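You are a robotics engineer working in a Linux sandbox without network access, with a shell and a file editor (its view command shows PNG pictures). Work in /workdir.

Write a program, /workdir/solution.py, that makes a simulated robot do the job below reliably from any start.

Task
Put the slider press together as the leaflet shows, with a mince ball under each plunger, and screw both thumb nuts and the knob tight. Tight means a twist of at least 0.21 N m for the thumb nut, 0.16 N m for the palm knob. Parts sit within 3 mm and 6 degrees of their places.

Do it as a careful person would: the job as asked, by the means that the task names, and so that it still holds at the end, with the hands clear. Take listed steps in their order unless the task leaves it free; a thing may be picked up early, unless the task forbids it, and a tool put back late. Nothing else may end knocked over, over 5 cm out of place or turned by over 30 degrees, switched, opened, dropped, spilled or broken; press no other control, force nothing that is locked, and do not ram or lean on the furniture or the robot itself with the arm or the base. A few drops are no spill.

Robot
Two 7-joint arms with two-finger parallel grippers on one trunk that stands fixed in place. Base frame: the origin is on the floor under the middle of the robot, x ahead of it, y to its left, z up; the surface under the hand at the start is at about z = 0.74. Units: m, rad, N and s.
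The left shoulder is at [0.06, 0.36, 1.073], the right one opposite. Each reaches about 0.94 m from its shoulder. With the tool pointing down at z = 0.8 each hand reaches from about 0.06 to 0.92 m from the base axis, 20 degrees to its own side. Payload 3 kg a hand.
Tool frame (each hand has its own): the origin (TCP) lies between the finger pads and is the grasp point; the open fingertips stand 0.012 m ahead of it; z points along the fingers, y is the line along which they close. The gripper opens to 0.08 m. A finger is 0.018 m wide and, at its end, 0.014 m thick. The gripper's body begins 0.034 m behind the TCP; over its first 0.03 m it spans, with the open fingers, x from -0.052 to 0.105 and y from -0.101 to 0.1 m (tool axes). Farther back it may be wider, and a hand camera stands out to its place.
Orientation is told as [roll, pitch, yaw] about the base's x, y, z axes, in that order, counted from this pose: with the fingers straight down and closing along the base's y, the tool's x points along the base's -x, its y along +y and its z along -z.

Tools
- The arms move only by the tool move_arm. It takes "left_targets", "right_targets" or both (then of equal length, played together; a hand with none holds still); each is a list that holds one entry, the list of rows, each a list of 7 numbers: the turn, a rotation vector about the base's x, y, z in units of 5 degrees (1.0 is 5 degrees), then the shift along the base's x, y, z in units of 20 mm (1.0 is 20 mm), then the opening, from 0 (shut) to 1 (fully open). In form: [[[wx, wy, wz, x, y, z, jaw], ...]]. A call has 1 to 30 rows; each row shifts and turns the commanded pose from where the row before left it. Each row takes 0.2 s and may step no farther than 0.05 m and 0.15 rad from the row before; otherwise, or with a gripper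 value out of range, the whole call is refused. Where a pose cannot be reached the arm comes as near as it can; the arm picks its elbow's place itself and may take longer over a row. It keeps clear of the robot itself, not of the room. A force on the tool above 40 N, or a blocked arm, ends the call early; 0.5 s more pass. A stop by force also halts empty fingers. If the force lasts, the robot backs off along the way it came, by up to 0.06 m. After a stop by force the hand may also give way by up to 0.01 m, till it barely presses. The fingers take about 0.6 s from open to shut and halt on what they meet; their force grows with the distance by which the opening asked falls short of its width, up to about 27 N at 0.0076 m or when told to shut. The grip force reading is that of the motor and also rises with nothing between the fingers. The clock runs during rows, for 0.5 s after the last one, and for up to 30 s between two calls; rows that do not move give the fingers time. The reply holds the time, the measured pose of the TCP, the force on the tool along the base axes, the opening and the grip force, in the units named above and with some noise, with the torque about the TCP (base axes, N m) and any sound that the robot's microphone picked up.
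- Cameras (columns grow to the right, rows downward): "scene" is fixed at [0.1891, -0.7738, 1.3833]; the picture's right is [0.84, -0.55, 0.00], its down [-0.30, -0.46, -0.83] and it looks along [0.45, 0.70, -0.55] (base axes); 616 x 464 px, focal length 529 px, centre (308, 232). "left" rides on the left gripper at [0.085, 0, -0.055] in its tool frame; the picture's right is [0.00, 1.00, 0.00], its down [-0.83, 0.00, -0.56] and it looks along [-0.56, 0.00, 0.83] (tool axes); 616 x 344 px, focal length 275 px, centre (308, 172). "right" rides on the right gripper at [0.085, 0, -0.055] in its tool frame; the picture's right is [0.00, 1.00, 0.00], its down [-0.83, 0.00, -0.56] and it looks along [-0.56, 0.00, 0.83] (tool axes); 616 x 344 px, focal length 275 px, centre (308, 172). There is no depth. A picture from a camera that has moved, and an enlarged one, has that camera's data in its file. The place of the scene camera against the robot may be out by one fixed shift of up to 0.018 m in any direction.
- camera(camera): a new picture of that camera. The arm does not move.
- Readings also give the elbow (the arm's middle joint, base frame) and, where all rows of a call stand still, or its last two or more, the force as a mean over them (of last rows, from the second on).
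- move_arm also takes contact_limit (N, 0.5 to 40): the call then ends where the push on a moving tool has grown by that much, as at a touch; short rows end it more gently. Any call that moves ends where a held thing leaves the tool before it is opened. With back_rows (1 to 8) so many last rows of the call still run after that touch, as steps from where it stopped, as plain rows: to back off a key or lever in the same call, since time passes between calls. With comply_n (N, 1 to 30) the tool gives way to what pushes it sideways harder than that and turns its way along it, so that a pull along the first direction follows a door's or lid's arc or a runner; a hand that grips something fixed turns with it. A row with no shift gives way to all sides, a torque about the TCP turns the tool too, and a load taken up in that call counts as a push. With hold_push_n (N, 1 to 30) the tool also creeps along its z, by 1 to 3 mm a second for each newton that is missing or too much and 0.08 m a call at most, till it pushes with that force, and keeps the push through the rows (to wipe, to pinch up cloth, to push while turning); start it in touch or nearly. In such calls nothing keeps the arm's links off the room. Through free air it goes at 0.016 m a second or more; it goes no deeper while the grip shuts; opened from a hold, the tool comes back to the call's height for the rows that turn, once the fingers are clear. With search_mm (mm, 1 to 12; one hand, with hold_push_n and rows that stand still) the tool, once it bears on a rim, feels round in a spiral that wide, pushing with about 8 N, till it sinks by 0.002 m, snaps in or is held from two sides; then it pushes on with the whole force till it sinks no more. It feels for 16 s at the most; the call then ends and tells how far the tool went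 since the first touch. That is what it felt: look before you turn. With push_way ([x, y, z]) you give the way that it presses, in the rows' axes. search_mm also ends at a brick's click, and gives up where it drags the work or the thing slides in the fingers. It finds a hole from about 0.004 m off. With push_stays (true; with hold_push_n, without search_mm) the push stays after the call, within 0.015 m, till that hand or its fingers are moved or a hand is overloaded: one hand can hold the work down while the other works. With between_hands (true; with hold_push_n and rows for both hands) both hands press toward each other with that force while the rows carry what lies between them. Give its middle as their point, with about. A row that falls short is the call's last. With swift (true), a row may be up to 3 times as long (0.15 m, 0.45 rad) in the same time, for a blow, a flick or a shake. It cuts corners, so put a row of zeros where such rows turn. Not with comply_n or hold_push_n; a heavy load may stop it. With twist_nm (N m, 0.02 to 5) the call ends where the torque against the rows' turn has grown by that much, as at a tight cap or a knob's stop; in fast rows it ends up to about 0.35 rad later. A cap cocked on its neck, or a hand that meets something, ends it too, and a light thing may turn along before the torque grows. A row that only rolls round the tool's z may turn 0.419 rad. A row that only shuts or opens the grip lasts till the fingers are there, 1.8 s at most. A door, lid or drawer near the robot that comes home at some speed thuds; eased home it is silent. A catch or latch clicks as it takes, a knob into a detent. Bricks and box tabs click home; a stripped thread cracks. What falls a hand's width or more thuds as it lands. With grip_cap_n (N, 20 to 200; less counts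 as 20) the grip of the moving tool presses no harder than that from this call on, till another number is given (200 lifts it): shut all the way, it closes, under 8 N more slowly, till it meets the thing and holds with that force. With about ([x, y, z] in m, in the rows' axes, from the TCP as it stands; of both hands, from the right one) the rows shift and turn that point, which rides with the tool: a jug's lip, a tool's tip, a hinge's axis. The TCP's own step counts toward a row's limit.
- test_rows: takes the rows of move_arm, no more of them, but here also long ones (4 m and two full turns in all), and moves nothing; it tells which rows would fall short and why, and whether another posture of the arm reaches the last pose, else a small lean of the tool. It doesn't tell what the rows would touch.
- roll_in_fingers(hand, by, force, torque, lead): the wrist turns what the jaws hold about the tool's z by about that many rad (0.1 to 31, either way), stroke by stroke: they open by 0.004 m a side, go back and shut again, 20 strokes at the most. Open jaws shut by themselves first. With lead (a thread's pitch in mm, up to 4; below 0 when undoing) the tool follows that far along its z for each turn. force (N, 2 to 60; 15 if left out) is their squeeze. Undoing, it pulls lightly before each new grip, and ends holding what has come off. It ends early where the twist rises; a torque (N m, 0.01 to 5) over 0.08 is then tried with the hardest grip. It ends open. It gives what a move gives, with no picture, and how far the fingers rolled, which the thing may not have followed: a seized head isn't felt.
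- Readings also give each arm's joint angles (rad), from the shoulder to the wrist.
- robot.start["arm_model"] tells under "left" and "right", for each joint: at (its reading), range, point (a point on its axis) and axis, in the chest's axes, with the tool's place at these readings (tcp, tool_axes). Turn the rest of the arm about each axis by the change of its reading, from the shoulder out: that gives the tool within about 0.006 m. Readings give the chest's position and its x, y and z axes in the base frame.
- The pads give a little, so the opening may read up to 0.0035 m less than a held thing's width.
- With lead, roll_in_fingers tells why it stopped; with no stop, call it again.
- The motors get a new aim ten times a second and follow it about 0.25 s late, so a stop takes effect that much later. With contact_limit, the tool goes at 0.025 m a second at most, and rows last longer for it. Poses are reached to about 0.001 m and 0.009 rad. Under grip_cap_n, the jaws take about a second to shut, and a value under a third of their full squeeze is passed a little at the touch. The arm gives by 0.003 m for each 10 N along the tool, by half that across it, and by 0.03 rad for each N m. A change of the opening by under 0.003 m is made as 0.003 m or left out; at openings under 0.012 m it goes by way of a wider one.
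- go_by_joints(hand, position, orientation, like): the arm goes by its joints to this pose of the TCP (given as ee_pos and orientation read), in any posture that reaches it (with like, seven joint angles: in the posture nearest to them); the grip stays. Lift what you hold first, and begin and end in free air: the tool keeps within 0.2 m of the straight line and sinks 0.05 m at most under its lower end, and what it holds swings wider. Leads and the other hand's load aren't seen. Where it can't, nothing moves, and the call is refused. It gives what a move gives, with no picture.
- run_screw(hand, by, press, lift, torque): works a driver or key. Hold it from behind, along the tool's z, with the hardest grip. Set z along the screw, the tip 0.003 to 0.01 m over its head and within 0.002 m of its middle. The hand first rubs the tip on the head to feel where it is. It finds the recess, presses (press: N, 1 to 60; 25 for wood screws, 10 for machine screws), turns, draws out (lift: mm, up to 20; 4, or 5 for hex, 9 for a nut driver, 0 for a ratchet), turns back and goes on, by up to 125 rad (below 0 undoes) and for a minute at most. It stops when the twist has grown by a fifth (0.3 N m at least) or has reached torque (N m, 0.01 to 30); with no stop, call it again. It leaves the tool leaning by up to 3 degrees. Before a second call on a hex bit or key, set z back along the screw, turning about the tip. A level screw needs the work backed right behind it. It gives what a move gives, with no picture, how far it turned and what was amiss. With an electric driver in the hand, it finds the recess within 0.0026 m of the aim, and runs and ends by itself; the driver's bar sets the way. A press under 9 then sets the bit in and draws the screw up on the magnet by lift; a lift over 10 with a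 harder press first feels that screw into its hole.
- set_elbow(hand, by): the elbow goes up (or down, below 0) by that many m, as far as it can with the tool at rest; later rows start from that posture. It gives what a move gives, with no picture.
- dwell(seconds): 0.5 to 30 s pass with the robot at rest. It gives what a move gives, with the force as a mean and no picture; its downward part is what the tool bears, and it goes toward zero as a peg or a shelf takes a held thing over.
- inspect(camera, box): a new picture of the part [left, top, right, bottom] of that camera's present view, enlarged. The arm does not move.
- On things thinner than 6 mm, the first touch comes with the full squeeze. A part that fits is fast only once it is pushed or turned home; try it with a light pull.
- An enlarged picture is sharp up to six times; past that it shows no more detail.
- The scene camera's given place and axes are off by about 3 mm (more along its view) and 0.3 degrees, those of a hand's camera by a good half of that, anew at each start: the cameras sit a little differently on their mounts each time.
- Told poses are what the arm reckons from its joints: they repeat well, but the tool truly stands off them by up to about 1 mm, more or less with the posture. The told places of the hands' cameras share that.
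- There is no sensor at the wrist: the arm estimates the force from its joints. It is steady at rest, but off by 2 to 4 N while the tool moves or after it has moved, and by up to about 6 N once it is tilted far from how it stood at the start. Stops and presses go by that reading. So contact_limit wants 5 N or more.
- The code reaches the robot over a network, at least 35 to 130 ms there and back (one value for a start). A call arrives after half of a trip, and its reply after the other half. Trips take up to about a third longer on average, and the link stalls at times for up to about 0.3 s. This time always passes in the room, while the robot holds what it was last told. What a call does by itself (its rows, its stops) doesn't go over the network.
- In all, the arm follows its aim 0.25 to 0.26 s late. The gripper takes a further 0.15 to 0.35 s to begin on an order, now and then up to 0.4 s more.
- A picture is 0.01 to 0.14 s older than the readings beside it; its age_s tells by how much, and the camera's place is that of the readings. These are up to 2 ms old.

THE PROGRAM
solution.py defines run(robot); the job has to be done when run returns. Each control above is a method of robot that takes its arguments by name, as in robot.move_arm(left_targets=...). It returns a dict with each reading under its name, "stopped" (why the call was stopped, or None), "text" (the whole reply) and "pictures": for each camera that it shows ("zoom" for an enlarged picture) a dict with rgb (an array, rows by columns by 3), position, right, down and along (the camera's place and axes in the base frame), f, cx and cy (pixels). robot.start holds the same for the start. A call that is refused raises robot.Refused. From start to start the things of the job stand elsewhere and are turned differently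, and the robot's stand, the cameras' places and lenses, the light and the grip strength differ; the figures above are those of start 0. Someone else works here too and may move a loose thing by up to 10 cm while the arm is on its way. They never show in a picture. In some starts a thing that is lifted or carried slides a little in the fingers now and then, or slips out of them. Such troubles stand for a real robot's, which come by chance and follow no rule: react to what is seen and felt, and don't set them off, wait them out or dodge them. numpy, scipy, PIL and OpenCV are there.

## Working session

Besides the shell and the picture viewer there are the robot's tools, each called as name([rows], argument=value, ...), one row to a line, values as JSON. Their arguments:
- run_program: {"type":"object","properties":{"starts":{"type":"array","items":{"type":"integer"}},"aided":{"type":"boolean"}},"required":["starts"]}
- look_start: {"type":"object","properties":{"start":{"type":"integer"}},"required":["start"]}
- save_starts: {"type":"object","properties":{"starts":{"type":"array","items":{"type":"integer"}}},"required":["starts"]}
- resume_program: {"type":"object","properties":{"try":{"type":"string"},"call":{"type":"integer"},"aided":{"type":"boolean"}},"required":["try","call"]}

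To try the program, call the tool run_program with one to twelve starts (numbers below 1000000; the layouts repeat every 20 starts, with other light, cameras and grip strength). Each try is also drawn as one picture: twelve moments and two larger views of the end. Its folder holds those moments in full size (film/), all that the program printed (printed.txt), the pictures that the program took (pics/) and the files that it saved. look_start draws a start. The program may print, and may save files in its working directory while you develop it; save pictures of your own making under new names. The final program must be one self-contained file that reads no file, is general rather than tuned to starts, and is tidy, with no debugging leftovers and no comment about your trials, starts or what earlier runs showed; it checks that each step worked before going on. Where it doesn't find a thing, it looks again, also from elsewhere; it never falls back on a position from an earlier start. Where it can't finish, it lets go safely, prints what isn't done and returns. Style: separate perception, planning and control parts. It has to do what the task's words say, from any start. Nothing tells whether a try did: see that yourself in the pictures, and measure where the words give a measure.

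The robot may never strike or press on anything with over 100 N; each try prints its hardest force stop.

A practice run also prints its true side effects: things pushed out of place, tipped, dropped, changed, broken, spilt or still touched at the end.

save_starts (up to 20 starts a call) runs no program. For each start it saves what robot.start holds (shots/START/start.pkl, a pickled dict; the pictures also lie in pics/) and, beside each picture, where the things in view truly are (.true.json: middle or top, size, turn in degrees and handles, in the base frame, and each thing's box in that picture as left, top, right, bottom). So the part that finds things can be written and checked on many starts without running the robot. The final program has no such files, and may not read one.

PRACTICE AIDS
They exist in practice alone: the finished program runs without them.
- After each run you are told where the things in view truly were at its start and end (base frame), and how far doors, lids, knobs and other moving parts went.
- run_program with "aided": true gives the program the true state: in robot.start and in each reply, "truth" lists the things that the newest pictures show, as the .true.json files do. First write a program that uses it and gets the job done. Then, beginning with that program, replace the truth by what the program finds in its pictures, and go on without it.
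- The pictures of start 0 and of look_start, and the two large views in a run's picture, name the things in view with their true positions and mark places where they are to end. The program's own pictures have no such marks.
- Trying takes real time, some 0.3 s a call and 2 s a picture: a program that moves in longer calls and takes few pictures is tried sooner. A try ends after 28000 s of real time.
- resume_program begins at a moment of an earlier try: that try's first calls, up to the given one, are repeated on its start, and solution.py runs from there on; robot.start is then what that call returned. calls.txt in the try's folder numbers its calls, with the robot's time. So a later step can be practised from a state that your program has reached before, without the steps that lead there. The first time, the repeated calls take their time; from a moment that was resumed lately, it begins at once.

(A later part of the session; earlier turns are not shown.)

```bash
cd /workdir; cat src/62_choosing.py src/30_parts.py
```

```text
# ======================================================================================
# Planning: where the parts go, which hand takes which, and what has to be moved first
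# ======================================================================================

@dataclass(eq=False)
class Place:
    """Where a part belongs on the base. The heights are those of the part's foot.

    It ends at foot, first meets its guide at mouth, and is lowered to stop, or till the TCP is
    at floor.
    """
    kind: Kind
    x: float
    foot: float
    mouth: float
    stop: float
    floor: float

    def pose(self, base, height=None, spin=0.0):
        return base @ upright(self.x, 0, self.foot if height is None else height, spin)

    def release_height(self, grip):
        return max(self.stop, self.floor - grip.inverse().p[2])

    def has_on_its_axis(self, base, thing):
        x, y, z = self.pose(base).local(thing.pose.p)
        return (thing.kind is self.kind and (thing.pose.tilt < 5 * DEG or self.kind is BALL)
                and np.hypot(x, y) < (10 if self.kind is BALL else 3.5) * MM and self.foot + z < self.mouth + 3 * MM)

    def holds(self, base, thing):
        """Whether the thing sits in this place."""
        above = self.pose(base).local(thing.pose.p)[2]
        return self.has_on_its_axis(base, thing) and abs(above) < (8 if self.kind is BALL else 3) * MM


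def leaflet_steps():
    """The leaflet's steps in their order, each with its places."""
    seats, posts = [k * SEAT_PITCH for k in (0, -1, 1)], [-POST_X, POST_X]
    steps = [(DISC, seats, 18, 21, 17, 0), (RING, seats, 18, 30, 17, 0), (BALL, seats, 30, 84, 0, 98.5),
             (PLUNGER, seats, 70.5, 84, 71.5, 0), (SPRING, posts, 18, 155, 18, 124),
             (BAR, [0], 116, 155, 116.5, 0), (BUSH, posts, 117.5, 155, 117.5, 143),
             (NUT, posts, 138.5, 155, 147, 0), (KNOB, [0], 129.5, 141.5, 135.5, 0)]
    return [[Place(kind, x, *(np.array(heights) * MM)) for x in xs] for kind, xs, *heights in steps]


TWISTED_IN = (BUSH, NUT, KNOB)  # these jam when they are pushed straight
THREADS = {NUT: (1.25, 0.32), KNOB: (1.25, 0.25)}  # pitch in mm, and the twist to stop at


def spins_of(kind):
    """The turns about its axis that make no difference to a part."""
    return np.arange(-180, 180, 7.5 if kind.round else 180) * DEG


def opening_to_take(width):
    return min(width + 0.014, FULL_OPENING)


def opening_to_leave(width):
    return width + 0.008


def holds(thing):
    """Groups of the tool's poses on a thing, the plainest first, each with the thing's pose.

    Within a group the thing sits alike in the fingers.
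    """
    kind, pose = thing.kind, thing.pose
    if thing.stands:
        for lean in np.array([0, -15, 15, -30, 30, 45]) * DEG:
            point = (kind.hold + 0.004 * abs(np.sin(lean))) * UP
            yield pose, [pose @ Pose(point, tool_axes(spin, lean)) for spin in spins_of(kind)]
        return
    floor = thing.cloud()[:, 2].min()
    for end in [pose, kind.reversed(pose)][:1 + kind.reversible]:
        towards = np.arctan2(end.axis[1], end.axis[0])
        for lean in np.array([0, 20, 35, 45, 50, 55, 60, -20, -25, -30, -35]) * DEG:
            pads = thing.middle if lean == 0 and kind.reversible else end.apply(kind.waist * UP)
            pads[2] = max(pads[2], floor + 0.0025 + 0.009 * (np.cos(lean) + abs(np.sin(lean))))
            yaws = (spins_of(kind) if end.tilt > 170 * DEG
                    else [towards, towards + np.pi][int(lean < 0):2 - int(lean > 0)])
            yield end, [Pose(pads, tool_axes(yaw, lean)) @ Pose(-0.003 * UP) for yaw in yaws]


def tools_holding(load, pose):
    """The tool's poses that hold the load in this pose, whatever its spin, the fingers level."""
    spins = spins_of(load.kind)
    if load.kind.round and pose.tilt > 1 * DEG:
        level, closing = np.cross(UP, pose.axis) @ pose.R, load.grip.R[1]
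        spins = np.arctan2(level[1], level[0]) - np.arctan2(closing[1], closing[0]) + np.array([0, np.pi])
    return [load.tool_for(pose @ upright(0, 0, 0, spin)) for spin in spins]


def release_tilts(load):
    """The tilts in which the hand can leave the load to rest, each with the tilt to let go at.

    In whole degrees. The table may stop the hand from turning the part all the way; it then tips
    over the rest of the way by itself.
    """
    kind, corners, best = load.kind, hand_corners(opening_to_leave(load.gap)), {}
    for tilt in range(0, 181 if kind.round and kind is not BALL else 1, 2):
        rest = kind.rests[tilt] if tilt else 0
        if abs(tilt - rest) >= abs(best.get(rest, rest + 40) - rest):
            continue
        tools = tools_holding(load, kind.laid((0, 0), tilt * DEG, 0, 0))[:2]
        if ((tilt == rest or np.ptp(kind.rests[max(tilt - 3, 0):tilt + 4]) == 0)
                and any(lean_of(tool) < MOST_LEAN and tool.apply(corners)[:, 2].min() > 1 * MM for tool in tools)):
            best[rest] = tilt
            if tilt == 0:
                break
    return best


@dataclass
class Spot:
    """Where on the table a part is to rest, and in which tilt (in whole degrees)."""
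    xy: np.ndarray
    yaw: float
    rest: int

    def holding(self, kind, tilt=None):
        return Thing(kind, kind.laid(self.xy, (self.rest if tilt is None else tilt) * DEG, self.yaw, TABLE_Z))


@dataclass
class Way:
    """How a hand takes a thing: the thing's pose, the tool's, and how good that is."""
    reach: Reach
    thing: Thing
    pose: Pose
    grasp: Pose
    width: float
    opening: float
    merit: float

    @cached_property
    def load(self):
        return Load(self.thing.kind, self.grasp.inverse() @ self.pose, self.width)

    @cached_property
    def releases(self):
        return release_tilts(self.load)


class Planner:
    GOOD = 0.007

    def __init__(self, scene, reaches):
        self.scene, self.reaches = scene, reaches
        self._ways, self._obstacles = {}, {}

    def supposing(self, **changes):
        return Planner(replace(self.scene, **changes), self.reaches)

    def obstacles(self, without=None):
        if without not in self._obstacles:
            self._obstacles[without] = Obstacles(self.scene.without(without))
        return self._obstacles[without]

    def ways_to_take(self, thing):
        """Each hand's ways; for a thing that stands, from the plainest up to the first good one."""
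        if thing not in self._ways:
            ways = self._ways[thing] = []
            width = thing.kind.width if thing.stands else thing.kind.girth
            for reach in self.reaches:
                for pose, tools in holds(thing):
                    for opening in (opening_to_take(width), width + 0.006):
                        grasp, merit = best_stance(reach, self.obstacles(thing), tools, opening)
                        merit = min(merit, opening - width - 0.003)
                        if merit > 0.0015:
                            ways.append(Way(reach, thing, pose, grasp, width, opening, merit))
                            break
                    if merit > self.GOOD and thing.stands:
                        break
        return self._ways[thing]

    def stance(self, reach, load, pose, without=None):
        """The best pose of the tool that holds the load in this pose, and its merit."""
        return best_stance(reach, self.obstacles(without), tools_holding(load, pose), opening_to_leave(load.gap))

    def direct_way(self, thing, place):
        """The best way to take the thing straight to the place, or None."""
        best = None
        for way in self.ways_to_take(thing) if thing.stands else ():
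            end = place.pose(self.scene.base, place.release_height(way.load.grip))
            tool, room = self.stance(way.reach, way.load, end, thing)
            if tool is not None and lean_of(tool) < (5 if place.kind in TWISTED_IN else 35) * DEG:
                across = sum(max(0, -way.reach.side * pose.p[1]) for pose in (way.grasp, tool))
                merit = min(way.merit, 0.010) + 2 * min(room, 0.005) - 0.01 * across - 0.012 * lean_of(tool)
                if best is None or merit > best.merit:
                    best = replace(way, merit=merit)
        return best

    def begun_fitting(self, places):
        """A nut or knob that stands on its thread already: a way to take it, and its place; or None."""
        for thing, place in product(self.scene.loose, places):
            if place.kind in THREADS and place.has_on_its_axis(self.scene.base, thing):
                for way in self.ways_to_take(thing):
                    if lean_of(way.grasp) < 8 * DEG:
                        return way, place
        return None

    def next_fitting(self, places):
        """Shares the step's loose parts out among its places. Returns a way and its place."""
        things = [thing for thing in self.scene.loose if thing.kind is places[0].kind][:len(places)]
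        ways = {(thing, place): self.direct_way(thing, place) for thing in things for place in places}
        pairs = max((list(zip(things, order)) for order in permutations(places, len(things))),
                    key=lambda pairs: sum(ways[pair].merit + 1 for pair in pairs if ways[pair]))
        for pair in sorted(pairs, key=lambda pair: places.index(pair[1])):
            if ways[pair]:
                return ways[pair], pair[1]
        return None

    def free_spots(self, thing, rest):
        """Spots on the open table for the thing in this tilt, spread from near to far."""
        grid = np.stack(np.meshgrid(np.arange(0.27, 0.8, 0.02), np.arange(-0.55, 0.5, 0.02)), -1).reshape(-1, 2)
        obstacles, used = self.obstacles(thing), [(9, 9)]
        for xy in grid[np.argsort(np.linalg.norm(grid - thing.middle[:2], axis=1))]:
            if np.linalg.norm(xy - used, axis=1).min() < 0.05 or len(obstacles.near(xy, 0.025)):
                continue
            yaws = [0] if thing.kind.round else thing.pose.yaw / DEG + np.array([0, 30, -30, 60, -60, 90])
            for spot in (Spot(xy, yaw * DEG, rest) for yaw in (range(0, 360, 20) if rest else yaws)):
                there = spot.holding(thing.kind)
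                if obstacles.load_clearance(there) > 0.018 and self.scene.room.is_open(there.cloud()[:, :2], 0.03).all():
                    used.append(xy)
                    yield spot

    def release(self, reach, load, spot, tilt, without=None):
        """The tool's pose in which to let go of the load at this tilt, to rest on the spot; or None."""
        yaws = np.arange(0, 360, 15) * DEG if tilt and not spot.rest else [spot.yaw]
        tools = [tool for yaw in yaws for tool in tools_holding(load, replace(spot, yaw=yaw).holding(load.kind, tilt).pose)]
        tool, merit = best_stance(reach, self.obstacles(without), tools, opening_to_leave(load.gap))
        return tool if merit > 0.002 else None

    def putting_down(self, reach, load, tool, wanted=None):
        """Where the hand can leave what it holds, on the wanted spot if it can: the spot and the tool's pose."""
        tilts, thing = release_tilts(load), load.carried(tool)
        first = [wanted] if wanted and wanted.rest in tilts else []
        for spot in chain(first, *(self.free_spots(thing, rest) for rest in sorted(tilts))):
            if stance := self.release(reach, load, spot, tilts[spot.rest]):
                return spot, stance
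        return None

    def parking(self, thing, serves):
        """A way to take the thing, and a spot for it that serves, as near upright as may be; or None.

        serves is asked with the planner and the thing as they would be then.
        """
        ways = sorted(self.ways_to_take(thing), key=lambda way: 0.012 * lean_of(way.grasp) - way.merit)
        releases = {release for way in ways for release in way.releases.items() if release[0] == 0 or not thing.stands}
        for rest, tilt in sorted(releases, key=lambda release: (release[0], abs(release[1] - release[0]))):
            able = [way for way in ways if way.releases.get(rest) == tilt]
            for spot in self.free_spots(thing, rest):
                way = next((way for way in able if self.release(way.reach, way.load, spot, tilt, thing)), None)
                there = spot.holding(thing.kind)
                if way and serves(self.supposing(loose=self.scene.without(thing).loose + [there]), there):
                    return way, spot
        return None

    def making_way(self, things, serves, spots=()):
        """A parking move of one of the things that serves, else of what stands near it or the spots."""
        for thing in things:
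            if move := self.parking(thing, serves):
                return move
        for thing in things:
            helps = serves if self.ways_to_take(thing) else Planner.ways_to_take
            for other in self.scene.without(thing).loose:
                near = np.linalg.norm(other.middle - [thing.middle, *spots], axis=1).min() < 0.2
                if near and helps(self.supposing(loose=self.scene.without(other).loose), thing):
                    if move := self.parking(other, lambda planner, _: helps(planner, thing)):
                        return move
        return None

    def can_raise(self, thing):
        """Whether one move can bring a thing that lies nearer to standing."""
        return any(rest < thing.pose.tilt / DEG - 45 for way in self.ways_to_take(thing) for rest in way.releases)

    def next_clearing(self):
        """Moves what has fallen on the press off it."""
        fallen = [thing for thing in self.scene.loose if self.scene.is_on_press(thing)]
        return self.making_way(fallen, lambda planner, thing: thing.stands or planner.can_raise(thing))

    def next_detour(self, places):
        """Where no part can go straight to a place: moves the part, or what is in its way."""
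        def goes_well(planner, thing):
            if not thing.stands:
                return planner.can_raise(thing)
            return any(way and way.merit > 0.005 for way in (planner.direct_way(thing, place) for place in places))

        things = [thing for thing in self.scene.loose if thing.kind is places[0].kind]
        return self.making_way(things, goes_well, [place.pose(self.scene.base).p for place in places])

    def next_rescue(self, steps):
        """Moves a part of a later step that the first of these steps would shut in."""
        def merit(steps_done, thing):
            built = self.scene.done + [place for step in steps_done for place in step]
            ways = self.supposing(loose=[thing], done=built).ways_to_take(thing)
            return max((way.merit - 0.012 * lean_of(way.grasp) for way in ways), default=-1)

        for index, step in enumerate(steps[1:], 1):
            things = [thing for thing in self.scene.loose
                      if thing.kind is step[0].kind and np.linalg.norm(thing.middle - self.scene.base.p) < 0.3
                      and merit(steps[:1], thing) < min(0.004, merit([], thing) - 0.001)]
            if move := self.making_way(things, lambda _, thing: merit(steps[:index], thing) > self.GOOD):
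                return move
        return None


@dataclass(eq=False)
class Kind:
    """A kind of part, and the material that it shows.

    While it stands, the fingers take it where it is width wide, the TCP hold above its foot.
    Otherwise they take it where it is widest, waist above its foot.
    """
    name: str
    body: Body
    height: float
    colour: str
    width: float = 0.0
    hold: float = 0.0
    waist: float = 0.0
    round: bool = False
    reversible: bool = False

    @cached_property
    def girth(self):
        return 2 * self.body.cloud[:, 0].max()

    @cached_property
    def rests(self):
        """For each whole degree of tilt: the tilt in which the part comes to rest from there."""
        heights = self.body.members[0][0].mass_heights()
        tilts = np.arange(181)
        for _ in range(180):
            near = np.clip(tilts[:, None] + [0, -1, 1], 0, 180)
            tilts = near[np.arange(181), heights[near].argmin(1)]
        return tilts

    def laid(self, xy, tilt, yaw, floor):
        """The pose in which the part touches the floor, its middle over the spot."""
        pose = Pose([*xy, 0], turn(yaw * UP) @ turn([0, tilt, 0])) @ Pose(-self.height / 2 * UP)
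        return pose.raised(floor - min(pose.apply(self.body.cloud)[:, 2].min(), pose.p[2]))

    def reversed(self, pose):
        return pose @ Pose(self.height * UP, turn([np.pi, 0, 0]))


@dataclass(eq=False)
class Thing:
    kind: Kind
    pose: Pose

    @property
    def middle(self):
        return self.pose.apply(self.kind.height / 2 * UP)

    @property
    def stands(self):
        return self.pose.tilt < 20 * DEG or not self.kind.round

    def cloud(self):
        return self.pose.apply(self.kind.body.cloud)


def part(name, colour, shape, width, hold, waist, reversible=False):
    return Kind(name, alone(shape), shape.bounds()[1, 2], colour, width * MM, hold * MM, waist * MM, True, reversible)


TABLE_Z = 0.74
BASE_TOP = 18 * MM
SEAT_PITCH = 80 * MM
POST_X = 135 * MM
BAR_FOOT = 116 * MM

SEAT = Lathe([(23.1, 0), (26.3, 0), (26.3, 2.5), (25.8, 3), (23.9, 3), (23.1, 2.2), (23.1, 0)],
             creases=(2, 3, 4, 5), rim=False)
POST = Lathe([(0, 0), (5, 0), (5, 119), (4, 120), (4, 136.2), (3.2, 137), (0, 137)], creases=(4, 5))
STUD = rod(4, 12)
BASE = Kind("base", Body([(Slab(320, 100, 16), (0, 0, 0))]
                         + [(SEAT, (k * SEAT_PITCH, 0, BASE_TOP)) for k in (-1, 0, 1)]
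                         + [(POST, (k * POST_X, 0, BASE_TOP)) for k in (-1, 1)]), 155 * MM, "black")
POSTS = Body(BASE.body.members[-2:])
DISC = part("lifter disc", "white", width=52.6, hold=16.5, waist=9, shape=Lathe(
    [(0, 0), (22.3, 0), (22.3, 3), (26.3, 3), (26.3, 11), (25.3, 12), (0, 12)], creases=(1, 3, 4, 5)))
RING = part("mould ring", "steel", width=60, hold=58, waist=56, reversible=True, shape=Lathe(
    [(27, 0), (30, 0), (30, 66), (27, 66), (27, 0)], creases=(1, 2, 3)))
BALL = part("mince ball", "warm", width=41, hold=27, waist=20.5, shape=Lathe(
    [(20.5 * np.sin(a), 20.5 - 20.5 * np.cos(a)) for a in np.linspace(0, np.pi, 25)], smooth=range(25)))
PLUNGER = part("plunger", "purple", width=18, hold=34, waist=8, shape=Lathe(
    [(0, 0), (25, 0), (26, 1), (26, 11), (25, 12), (9, 12), (9, 40), (8, 41), (0, 41)], creases=(1, 2, 3, 4, 6, 7)))
SPRING = part("spring", "steel", width=24, hold=99, waist=86, reversible=True, shape=Coil(
    9.7, 3.9, [(0, 2.8), (0.25, 3.2), (1, 6.4), (9, 91.6), (9.75, 94.8), (10, 95.2)]))
BAR = Kind("press bar", Body([(Slab(310, 36, 14, holes=(-135, 135), hole_radius=9), (0, 0, 0)),
                              (STUD, (0, 0, 14 * MM))]), 14 * MM, "steel", width=36 * MM, hold=14.5 * MM)
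BUSH = part("guide bush", "brass", width=28, hold=25.5, waist=17, shape=Lathe(
    [(5.4, 0), (7.4, 0), (8.4, 1), (8.4, 12), (13.3, 12), (14, 12.7), (14, 20.3), (13.3, 21), (6.2, 21),
     (5.4, 20.2), (5.4, 0)], creases=(0, 1, 2, 4, 5, 6, 7, 8, 9)))
NUT = part("thumb nut", "black", width=31.3, hold=16, waist=13, shape=Lathe(
    [(4.2, 0), (10, 0), (10, 5), (14.9, 5), (15.7, 5.8), (15.7, 16.2), (14.9, 17), (5, 17), (4.2, 16.2), (4.2, 0)],
    creases=(0, 1, 3, 4, 5, 6, 7, 8)))
KNOB = part("palm knob", "warm", width=44, hold=33, waist=30.5, shape=Lathe(
    [(0, 0), (12, 0), (12, 13), (22, 25), (22, 36), (20.8, 38.4), (18.3, 40.2), (12, 42.6), (0, 44)],
    creases=(1,), smooth=range(3, 8)))

PARTS = {DISC: 3, RING: 3, BALL: 3, PLUNGER: 3, SPRING: 2, BAR: 1, BUSH: 2, NUT: 2, KNOB: 1}

PLATE = Kind("plate", alone(Lathe([(0, 0), (65, 0), (96, 12), (96, 14), (80, 10), (65, 5), (0, 5)])),
             14 * MM, "white")
STAND = Kind("peg stand", Body([(Slab(130, 44, 8), (0, 0, 0))]
                               + [(rod(7, 32), (k * 40 * MM, 0, 8 * MM)) for k in (-1, 1)]), 40 * MM, "warm")
LEAFLET_WIDTH, LEAFLET_BACK, LEAFLET_HEIGHT = 0.42, 0.15, 0.265
CAMERA_PLACE = np.array([0.085, 0.0, -0.055])


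def rest_height(point, props):
    """The height of what a thing at this point stands on."""
    for prop in props:
        x, y, _ = prop.pose.local(point)
        if prop.kind is STAND and abs(x) < 0.068 and abs(y) < 0.025:
            return TABLE_Z + 8 * MM
        if prop.kind is PLATE and np.hypot(x, y) < 0.095:
            return TABLE_Z + np.interp(np.hypot(x, y), [0.065, 0.095], [5 * MM, 14 * MM])
    return TABLE_Z


def finger_hulls(gap):
    """Convex pieces, in the tool's frame, that together cover the fingers with a small margin."""
    pad = box_corners(np.array([[-11, -2, -8], [11, 16.5, 14]]))
    shank = np.vstack([box_corners(np.array([[-12, 8, -9], [12, 18, -5]])),
                       box_corners(np.array([[-13, 14, -36], [13, 30, -26]]))])
    return [(piece * MM + [0, gap / 2, 0]) * [1, side, 1] for piece in (pad, shank) for side in (1, -1)]
```

```bash
cd /workdir; cat src/60_planning.py src/75_looking.py
```

```text
# ======================================================================================
# Planning: how a hand can stand, and the way from pose to pose
# ======================================================================================

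TOOL_DOWN = np.diag([-1.0, 1.0, -1.0])
FULL_OPENING = 0.08
AMPLE_ROOM = 0.015
MOST_LEAN = 62 * DEG


def tool_axes(yaw, lean=0.0):
    """Fingers down, turned by yaw; a lean above 0 lifts the camera's side of the hand."""
    return turn(yaw * UP) @ turn([0, lean, 0]) @ TOOL_DOWN


def tool_yaw(tool):
    return np.arctan2(-tool.R[0, 1], tool.R[1, 1])


def lean_of(tool):
    return np.pi - tool.tilt


def hand_boxes(gap):
    """The hand as boxes (low corner, high corner) in the tool's frame."""
    g = gap / 2 / MM
    fingers = [[(-9, g, -8), (9, g + 14, 12)], [(-10, g, -17), (10, g + 21, -8)], [(-11, g, -36), (11, g + 27, -17)]]
    fingers += [[(a[0], -b[1], a[2]), (b[0], -a[1], b[2])] for a, b in fingers]
    return MM * np.array(fingers + [[(-31, -102, -105), (31, 102, -34)], [(-52, -18, -82), (-28, 18, -43)],
                                    [(28, -8, -80), (80, 8, -48)], [(69, -24, -85), (113, 24, -45)],
                                    [(-32, -32, -165), (32, 90, -108)]])


def hand_corners(gap):
    return np.vstack([box_corners(box) for box in hand_boxes(gap)])


def outside_boxes(points, boxes):
    """How far each point lies outside each box, along each axis."""
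    return np.maximum(boxes[:, 0] - points[:, None], points[:, None] - boxes[:, 1])


def outside_wrist(points):
    """The same for the round link behind the hand."""
    beside = np.hypot(points[:, 0], points[:, 1]) - 0.045
    return np.stack([beside, np.minimum(beside, 0), np.abs(points[:, 2] + 0.1365) - 0.0285], 1)[:, None]


def least_distance(outside):
    """Below 0 where a point lies inside."""
    return float(np.min(np.linalg.norm(np.maximum(outside, 0), axis=2) + np.minimum(outside.max(2), 0), initial=1.0))


class Reach:
    """What an arm's lengths, its last joint and the other arm at rest allow."""
    WRIST_BACK, WRIST_ASIDE, LONGEST, SHORTEST = 0.2104, 0.088, 0.712, 0.204
    RESTS = {1: np.array([0.42, 0.38, 1.10]), -1: np.array([0.38, -0.50, 1.10])}

    def __init__(self, hand):
        self.hand, self.side = hand, 1 if hand == "left" else -1
        self.shoulder = np.array([0.06, 0.36 * self.side, 1.073])
        self.rest = Pose(self.RESTS[self.side], tool_axes(0))
        self.failed = []

    def wrist(self, tool):
        back = tool.p - self.WRIST_BACK * tool.axis
        way = self.shoulder - back
        return back + self.WRIST_ASIDE * unit(way - tool.axis * (way @ tool.axis))

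    def bearing(self, point):
        return np.arctan2(*(point - self.shoulder)[1::-1])

    def twist(self, tool):
        """The tool's yaw from the arm's own plane, counted up towards the nearer joint stop."""
        return wrap(self.side * (tool_yaw(tool) - self.bearing(tool.p)) + 45 * DEG) - 45 * DEG

    def slack(self, tool):
        """Above 0 where the pose is in reach, in m of the arm's stretch."""
        stretch = np.linalg.norm(self.wrist(tool) - self.shoulder)
        twist = self.twist(tool)
        apart = np.linalg.norm((tool.p - self.RESTS[-self.side])[:2]) - 0.27
        return min(self.LONGEST - stretch, stretch - self.SHORTEST, 100 * DEG - twist, twist + 192 * DEG, apart)

    def within(self, tool):
        """The pose, drawn towards the arm's rest as far as it must be to lie well in reach."""
        way = self.rest.at_height(tool.p[2]).p - tool.p
        return next((tool.shifted(share * way) for share in np.arange(0, 1, 0.04)
                     if self.slack(tool.shifted(share * way)) > 0.01), tool)

    def has_failed_near(self, tool):
        return any(distance(tool, pose.at_height(tool.p[2])) < 0.05 for pose in self.failed)


class Linkage:
    """An arm's joints. To follow the tool it turns them as little as it can, so its elbow wanders."""

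    def __init__(self, model, chest):
        self.zero, self.limits = np.array(model["at"]), np.transpose(model["range"])
        self.points, self.axes = chest.apply(model["point"]), unit(model["axis"]) @ chest.R.T
        self.tool = chest @ Pose(model["tcp"], Rotation.from_matrix(np.transpose(model["tool_axes"])).as_matrix())

    def stand(self, angles):
        """The tool's pose, the joints' places, and how each joint moves the tool."""
        motion, points, axes = Pose(), [], []
        for point, axis, R in zip(self.points, self.axes, turn((angles - self.zero)[:, None] * self.axes)):
            points.append(motion.apply(point))
            axes.append(motion.R @ axis)
            motion = motion @ Pose(point - R @ point, R)
        tool = motion @ self.tool
        return tool, np.array(points), np.hstack([np.cross(axes, tool.p - points), axes]).T

    def follow(self, angles, goal):
        for _ in range(2):
            tool, _, slopes = self.stand(angles)
            miss = np.concatenate([goal.p - tool.p, rotvec_of(goal.R @ tool.R.T)])
            angles = angles + slopes.T @ np.linalg.solve(slopes @ slopes.T + 1e-4 * np.eye(6), miss)
        return angles

    def room(self, angles):
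        """Below 0 where the elbow swings out, where it could meet the wall, or the arm gets twisted."""
        shoulder, elbow, wrist = self.stand(angles)[1][[0, 3, 4]]
        outwards = np.sign(shoulder[1]) * (np.array([elbow, wrist]) - shoulder)[:, 1]
        aside = abs((elbow - shoulder) @ unit(np.cross(UP, wrist - shoulder)))
        play = min(1.15 - abs(angles[2]), np.min(np.minimum(angles - self.limits[0], self.limits[1] - angles)[::2]) - 0.1)
        return min(max(0.06, outwards[1]) - outwards[0], 0.1 - aside, 0.1 * play, 0.03)

    def room_along(self, angles, poses):
        return min(map(self.room, list(accumulate(poses, self.follow, initial=angles))[1:]))

    def swing_for(self, angles, poses):
        """Postures to go through with the tool at rest, so that the elbow then keeps its place."""
        best, best_room = [], self.room_along(angles, poses)
        tool, _, slopes = self.stand(angles)
        free = np.linalg.svd(slopes)[2][-1]
        for way in (free, -free) if best_room < 0 else ():
            postures = [angles]
            while len(postures) < 12 and self.room(postures[-1]) >= min(0, self.room(angles)):
                free = np.linalg.svd(self.stand(postures[-1])[2])[2][-1]
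                way = free * np.sign(free @ way)
                postures.append(self.follow(postures[-1] + 0.25 * way, tool))
                room = self.room_along(postures[-1], poses)
                if room > best_room + 0.003:
                    best, best_room = postures[1:], room
        return best


class Obstacles:
    """Everything that a hand and its load have to keep clear of; hands cannot get under the bar."""

    def __init__(self, scene):
        self.room = room = scene.room
        clouds = [thing.cloud() for thing in scene.things()]
        clouds += [thing.cloud()[::3] - depth * UP for thing in scene.fitted() if thing.kind is BAR
                   for depth in np.arange(0.012, BAR_FOOT, 0.012)]
        if room.leaflet is not None:
            up, along = np.meshgrid(np.linspace(0, 1, 22), np.linspace(-0.5, 0.5, 30))
            board = np.stack([LEAFLET_BACK * up, LEAFLET_WIDTH * along, LEAFLET_HEIGHT * up], -1)
            clouds.append(room.leaflet.apply(board.reshape(-1, 3) - [0.004, 0, 0]))
        self.points = np.vstack(clouds)

    def near(self, point, radius):
        return self.points[np.sum((self.points[:, :2] - point[:2]) ** 2, 1) < radius ** 2]

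    def hand_clearance(self, reach, tool, gap, ahead=1.0):
        """The least room round the hand; room ahead of it counts so many times over."""
        local = tool.local(self.near(tool.p, 0.25))
        local = local[(local[:, 2] < 0.05) & (np.abs(local[:, :2]).max(1) < 0.15)]
        x, y, z = self.room.table.local(tool.apply(hand_corners(gap))).T
        walls = min(self.room.half[0] - x.max(), self.room.half[1] - y.max(), self.room.half[1] + y.min()) + 0.02
        outside = np.hstack([outside_boxes(local, hand_boxes(gap)), outside_wrist(local)]) * [1, 1, ahead]
        return min(least_distance(outside), walls, ahead * z.min(), self._forearm_clearance(reach, tool))

    def _forearm_clearance(self, reach, tool):
        wrist = reach.wrist(tool)
        spine = np.vstack([tool.p - reach.WRIST_BACK * tool.axis, np.linspace(wrist, reach.shoulder + 0.2 * UP, 8)[:4]])
        high = self.points[self.points[:, 2] > spine[:, 2].min() - 0.12]
        wall = self.room.half[1] - self.room.table.local(wrist)[1]
        return np.linalg.norm(high[:, None] - spine, axis=2).min(initial=wall) - 0.07

    def load_clearance(self, thing):
        cloud = thing.kind.body.cloud
        local = thing.pose.local(self.near(thing.pose.p, np.abs(cloud).max() + 0.06))
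        return least_distance(outside_boxes(local, np.array([[np.minimum(cloud.min(0), 0), cloud.max(0)]])))


def best_stance(reach, obstacles, tools, gap):
    """Of the tool's poses, the one with the most room round it and the easiest for the arm.

    Returns the pose and its merit, or None and 0 where none will do.
    """
    easy = []
    for tool in tools:
        slack = min(reach.slack(tool.raised(rise)) for rise in (0, 0.1))
        if slack > 0 and lean_of(tool) < MOST_LEAN and not reach.has_failed_near(tool):
            strain = 0.1 * abs(reach.twist(tool)) + 0.4 * lean_of(tool) + 0.3 * max(0, 1 - slack / 0.03)
            easy.append((max(1 - strain, 0.1), tool))
    best, best_merit = None, 0.0
    for ease, tool in sorted(easy, key=lambda entry: -entry[0]):
        if ease * AMPLE_ROOM <= best_merit:
            break
        merit = ease * min(obstacles.hand_clearance(reach, tool, gap, ahead=4), AMPLE_ROOM)
        if merit > best_merit:
            best, best_merit = tool, merit
    return best, best_merit


def between(reach, a, b, step):
    """Poses from a to b, the wrist turning the way that its joint allows."""
    sweep = reach.side * (reach.twist(b) - reach.twist(a)) + wrap(reach.bearing(b.p) - reach.bearing(a.p))
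    tilt = rotvec_of(turn(-sweep * UP) @ b.R @ a.R.T)
    angle = abs(sweep) + np.linalg.norm(tilt)
    count = int(max(np.linalg.norm(b.p - a.p) / step, angle / (3.5 * step))) + 1
    return [Pose(a.p + s * (b.p - a.p), turn(s * sweep * UP) @ turn(s * tilt) @ a.R)
            for s in np.arange(1, count + 1) / count]


def route(reach, obstacles, start, goal, gap, load=None):
    """Corners of a way up, across and down: the lowest that keeps clear, else the clearest."""

    def room_along(corners):
        room = 1.0
        for a, b in zip(corners[1:-2], corners[2:-1]):
            for tool in between(reach, a, b, 0.02):
                room = min(room, obstacles.hand_clearance(reach, tool, gap), 0.012 + 3 * reach.slack(tool))
                if load is not None:
                    room = min(room, obstacles.load_clearance(load.carried(tool)))
                if room < best_room:
                    return room
        return room

    heights = np.arange(min(start.p[2], goal.p[2], TABLE_Z + 0.3), TABLE_Z + 0.44, 0.025)
    halfway = between(reach, start, goal, 0.02)
    halfway = halfway[len(halfway) // 2]
    best, best_room = None, -np.inf
    for height, aside in sorted(((h, a) for h in heights for a in (0, -0.08, -0.16, 0.08)),
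                                key=lambda way: way[0] + 1.5 * abs(way[1])):
        across = [start] + [halfway.shifted([aside, 0, 0])] * (aside != 0) + [goal]
        corners = [start] + [pose.at_height(max(pose.p[2], height)) for pose in across] + [goal]
        room = room_along(corners)
        if room > best_room + 1e-3:
            best, best_room = corners, room
        if best_room > 0.012:
            break
    return best[1:]


def aimed_at(mount, point, length, axes):
    """The tool's pose with these axes at which its camera looks at the point from that far."""
    return Pose(point - axes @ (mount.p + length * mount.axis), axes)


def viewpoints(scene, reach, mount, thing):
    """Up to three poses of the tool from which its camera sees the thing from different sides.

    Returns them in the order of the wrist's turn, and how good they are.
    """
    obstacles, options, chosen, total = Obstacles(scene), [], [], 0.0
    points = thing.cloud()[::max(1, len(thing.kind.body.cloud) // 40)]
    least = max(0.19, 1.1 * np.ptp(thing.kind.body.cloud, axis=0).max())
    for yaw, lean in product(np.arange(-180, 180, 30) * DEG, (0, 22 * DEG)):
        for length in least + np.array([0, 0.05, 0.1]):
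            tool = aimed_at(mount, thing.middle, length, tool_axes(yaw, lean))
            if (reach.slack(tool) > 0.005 and not reach.has_failed_near(tool)
                    and obstacles.hand_clearance(reach, tool, FULL_OPENING) > 0.015):
                seen = 1 - np.mean(hidden_by(scene.neighbours(thing), points, tool.apply(mount.p)))
                options.append((2 * seen - 3 * length - 0.1 * abs(reach.twist(tool)), tool))
                break

    def merit(option):
        sight = (option[1] @ mount).axis
        return option[0] + min([np.linalg.norm(sight - (other @ mount).axis) for other in chosen] + [0.7])

    while options and len(chosen) < 3:
        best = options.pop(int(np.argmax([merit(option) for option in options])))
        total += merit(best)
        chosen.append(best[1])
    return sorted(chosen, key=reach.twist), total


def either_side(tool, by):
    return [tool.shifted(side * by * tool.R[:, 1]) for side in (1, -1)]


# ======================================================================================
# Control: looking the table over
# ======================================================================================

def sweep(arms, variant):
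    """Pictures of the whole table from both hands; each variant looks from other places."""
    ahead, aside, yaw = [(0.0, 0.0, 0.0), (0.07, -0.05, 25.0), (0.03, 0.04, -25.0)][variant % 3]
    axes, views = tool_axes(yaw * DEG, 10 * DEG), []
    for sides, xs in (((0.36, -0.12), (0.55, 0.40, 0.26)), ((0.12, -0.42), (0.26, 0.40, 0.55))):
        for x in xs:
            eyes = [np.array([x + ahead, y + aside, 1.16]) for y in sides]
            move_both(arms, [aimed_at(arm.mount, eye, 0, axes) for arm, eye in zip(arms, eyes)])
            views += [arm.glance() for arm in arms]
    move_both(arms, [arm.reach.rest for arm in arms])
    return views


def calibrate_camera(arm, base):
    """Looks at the base from several sides to find how the hand's camera sits."""
    extent = base.apply(box_corners(np.array([[-0.12, -0.05, 0], [0.12, 0.05, 0.02]])))
    views = []
    for yaw, lean, length in ((-55, 0, 0.29), (0, 0, 0.29), (55, 0, 0.29), (0, 25, 0.29), (0, 0, 0.42)):
        pose = arm.reach.within(aimed_at(arm.mount, base.apply(BASE_TOP * UP), length, tool_axes(yaw * DEG, lean * DEG)))
        arm.swing_elbow_for([pose])
        arm.move(pose)
        views.append(arm.close_up(extent))
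    arm.swing_elbow_for([arm.reach.rest])
    arm.move(arm.reach.rest)
    correction, fit = calibrate(views, BASE.body, base)
    if fit.support < 0.4:
        raise Mishap(f"the {arm.hand} camera could not be calibrated on the base")
    arm.correction, arm.calibrated = correction, True


def find_press(finder, earlier, done):
    press = press_with(done)
    found = earlier and finder.confirm(Thing(press, earlier.base)) or finder.find(press, 1)
    if not found:
        raise Mishap("the base was not found")
    return found[0].pose


def survey(arms, earlier, done, variant):
    """Looks the table over. Returns the scene, and guesses at the parts that need a closer look."""
    views, room = sweep(arms, variant), earlier and earlier.room
    if not all(arm.calibrated for arm in arms):
        base = find_press(Finder(views, room), earlier, done)
        for arm in arms:
            if not arm.calibrated:
                calibrate_camera(arm, base)
        for view in views:
            view.camera = view.told @ arms[HANDS.index(view.hand)].correction
    finder = Finder(views, room)
    scene = Scene(finder.room, find_press(finder, earlier, done), finder.props, [], done)
    scene.loose = [same for thing in (earlier.loose if earlier else ()) for same in finder.confirm(thing)]
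    found = [thing for kind in CLEAREST_FIRST for thing in finder.find(kind, scene.missing(kind))]
    if not earlier:
        scene.loose, found = found, []
    strays = [guess for kind in CLEAREST_FIRST if scene.missing(kind) for guess in find_strays(finder.map, scene, kind)]
    scene.loose += found
    return scene, found + strays
```

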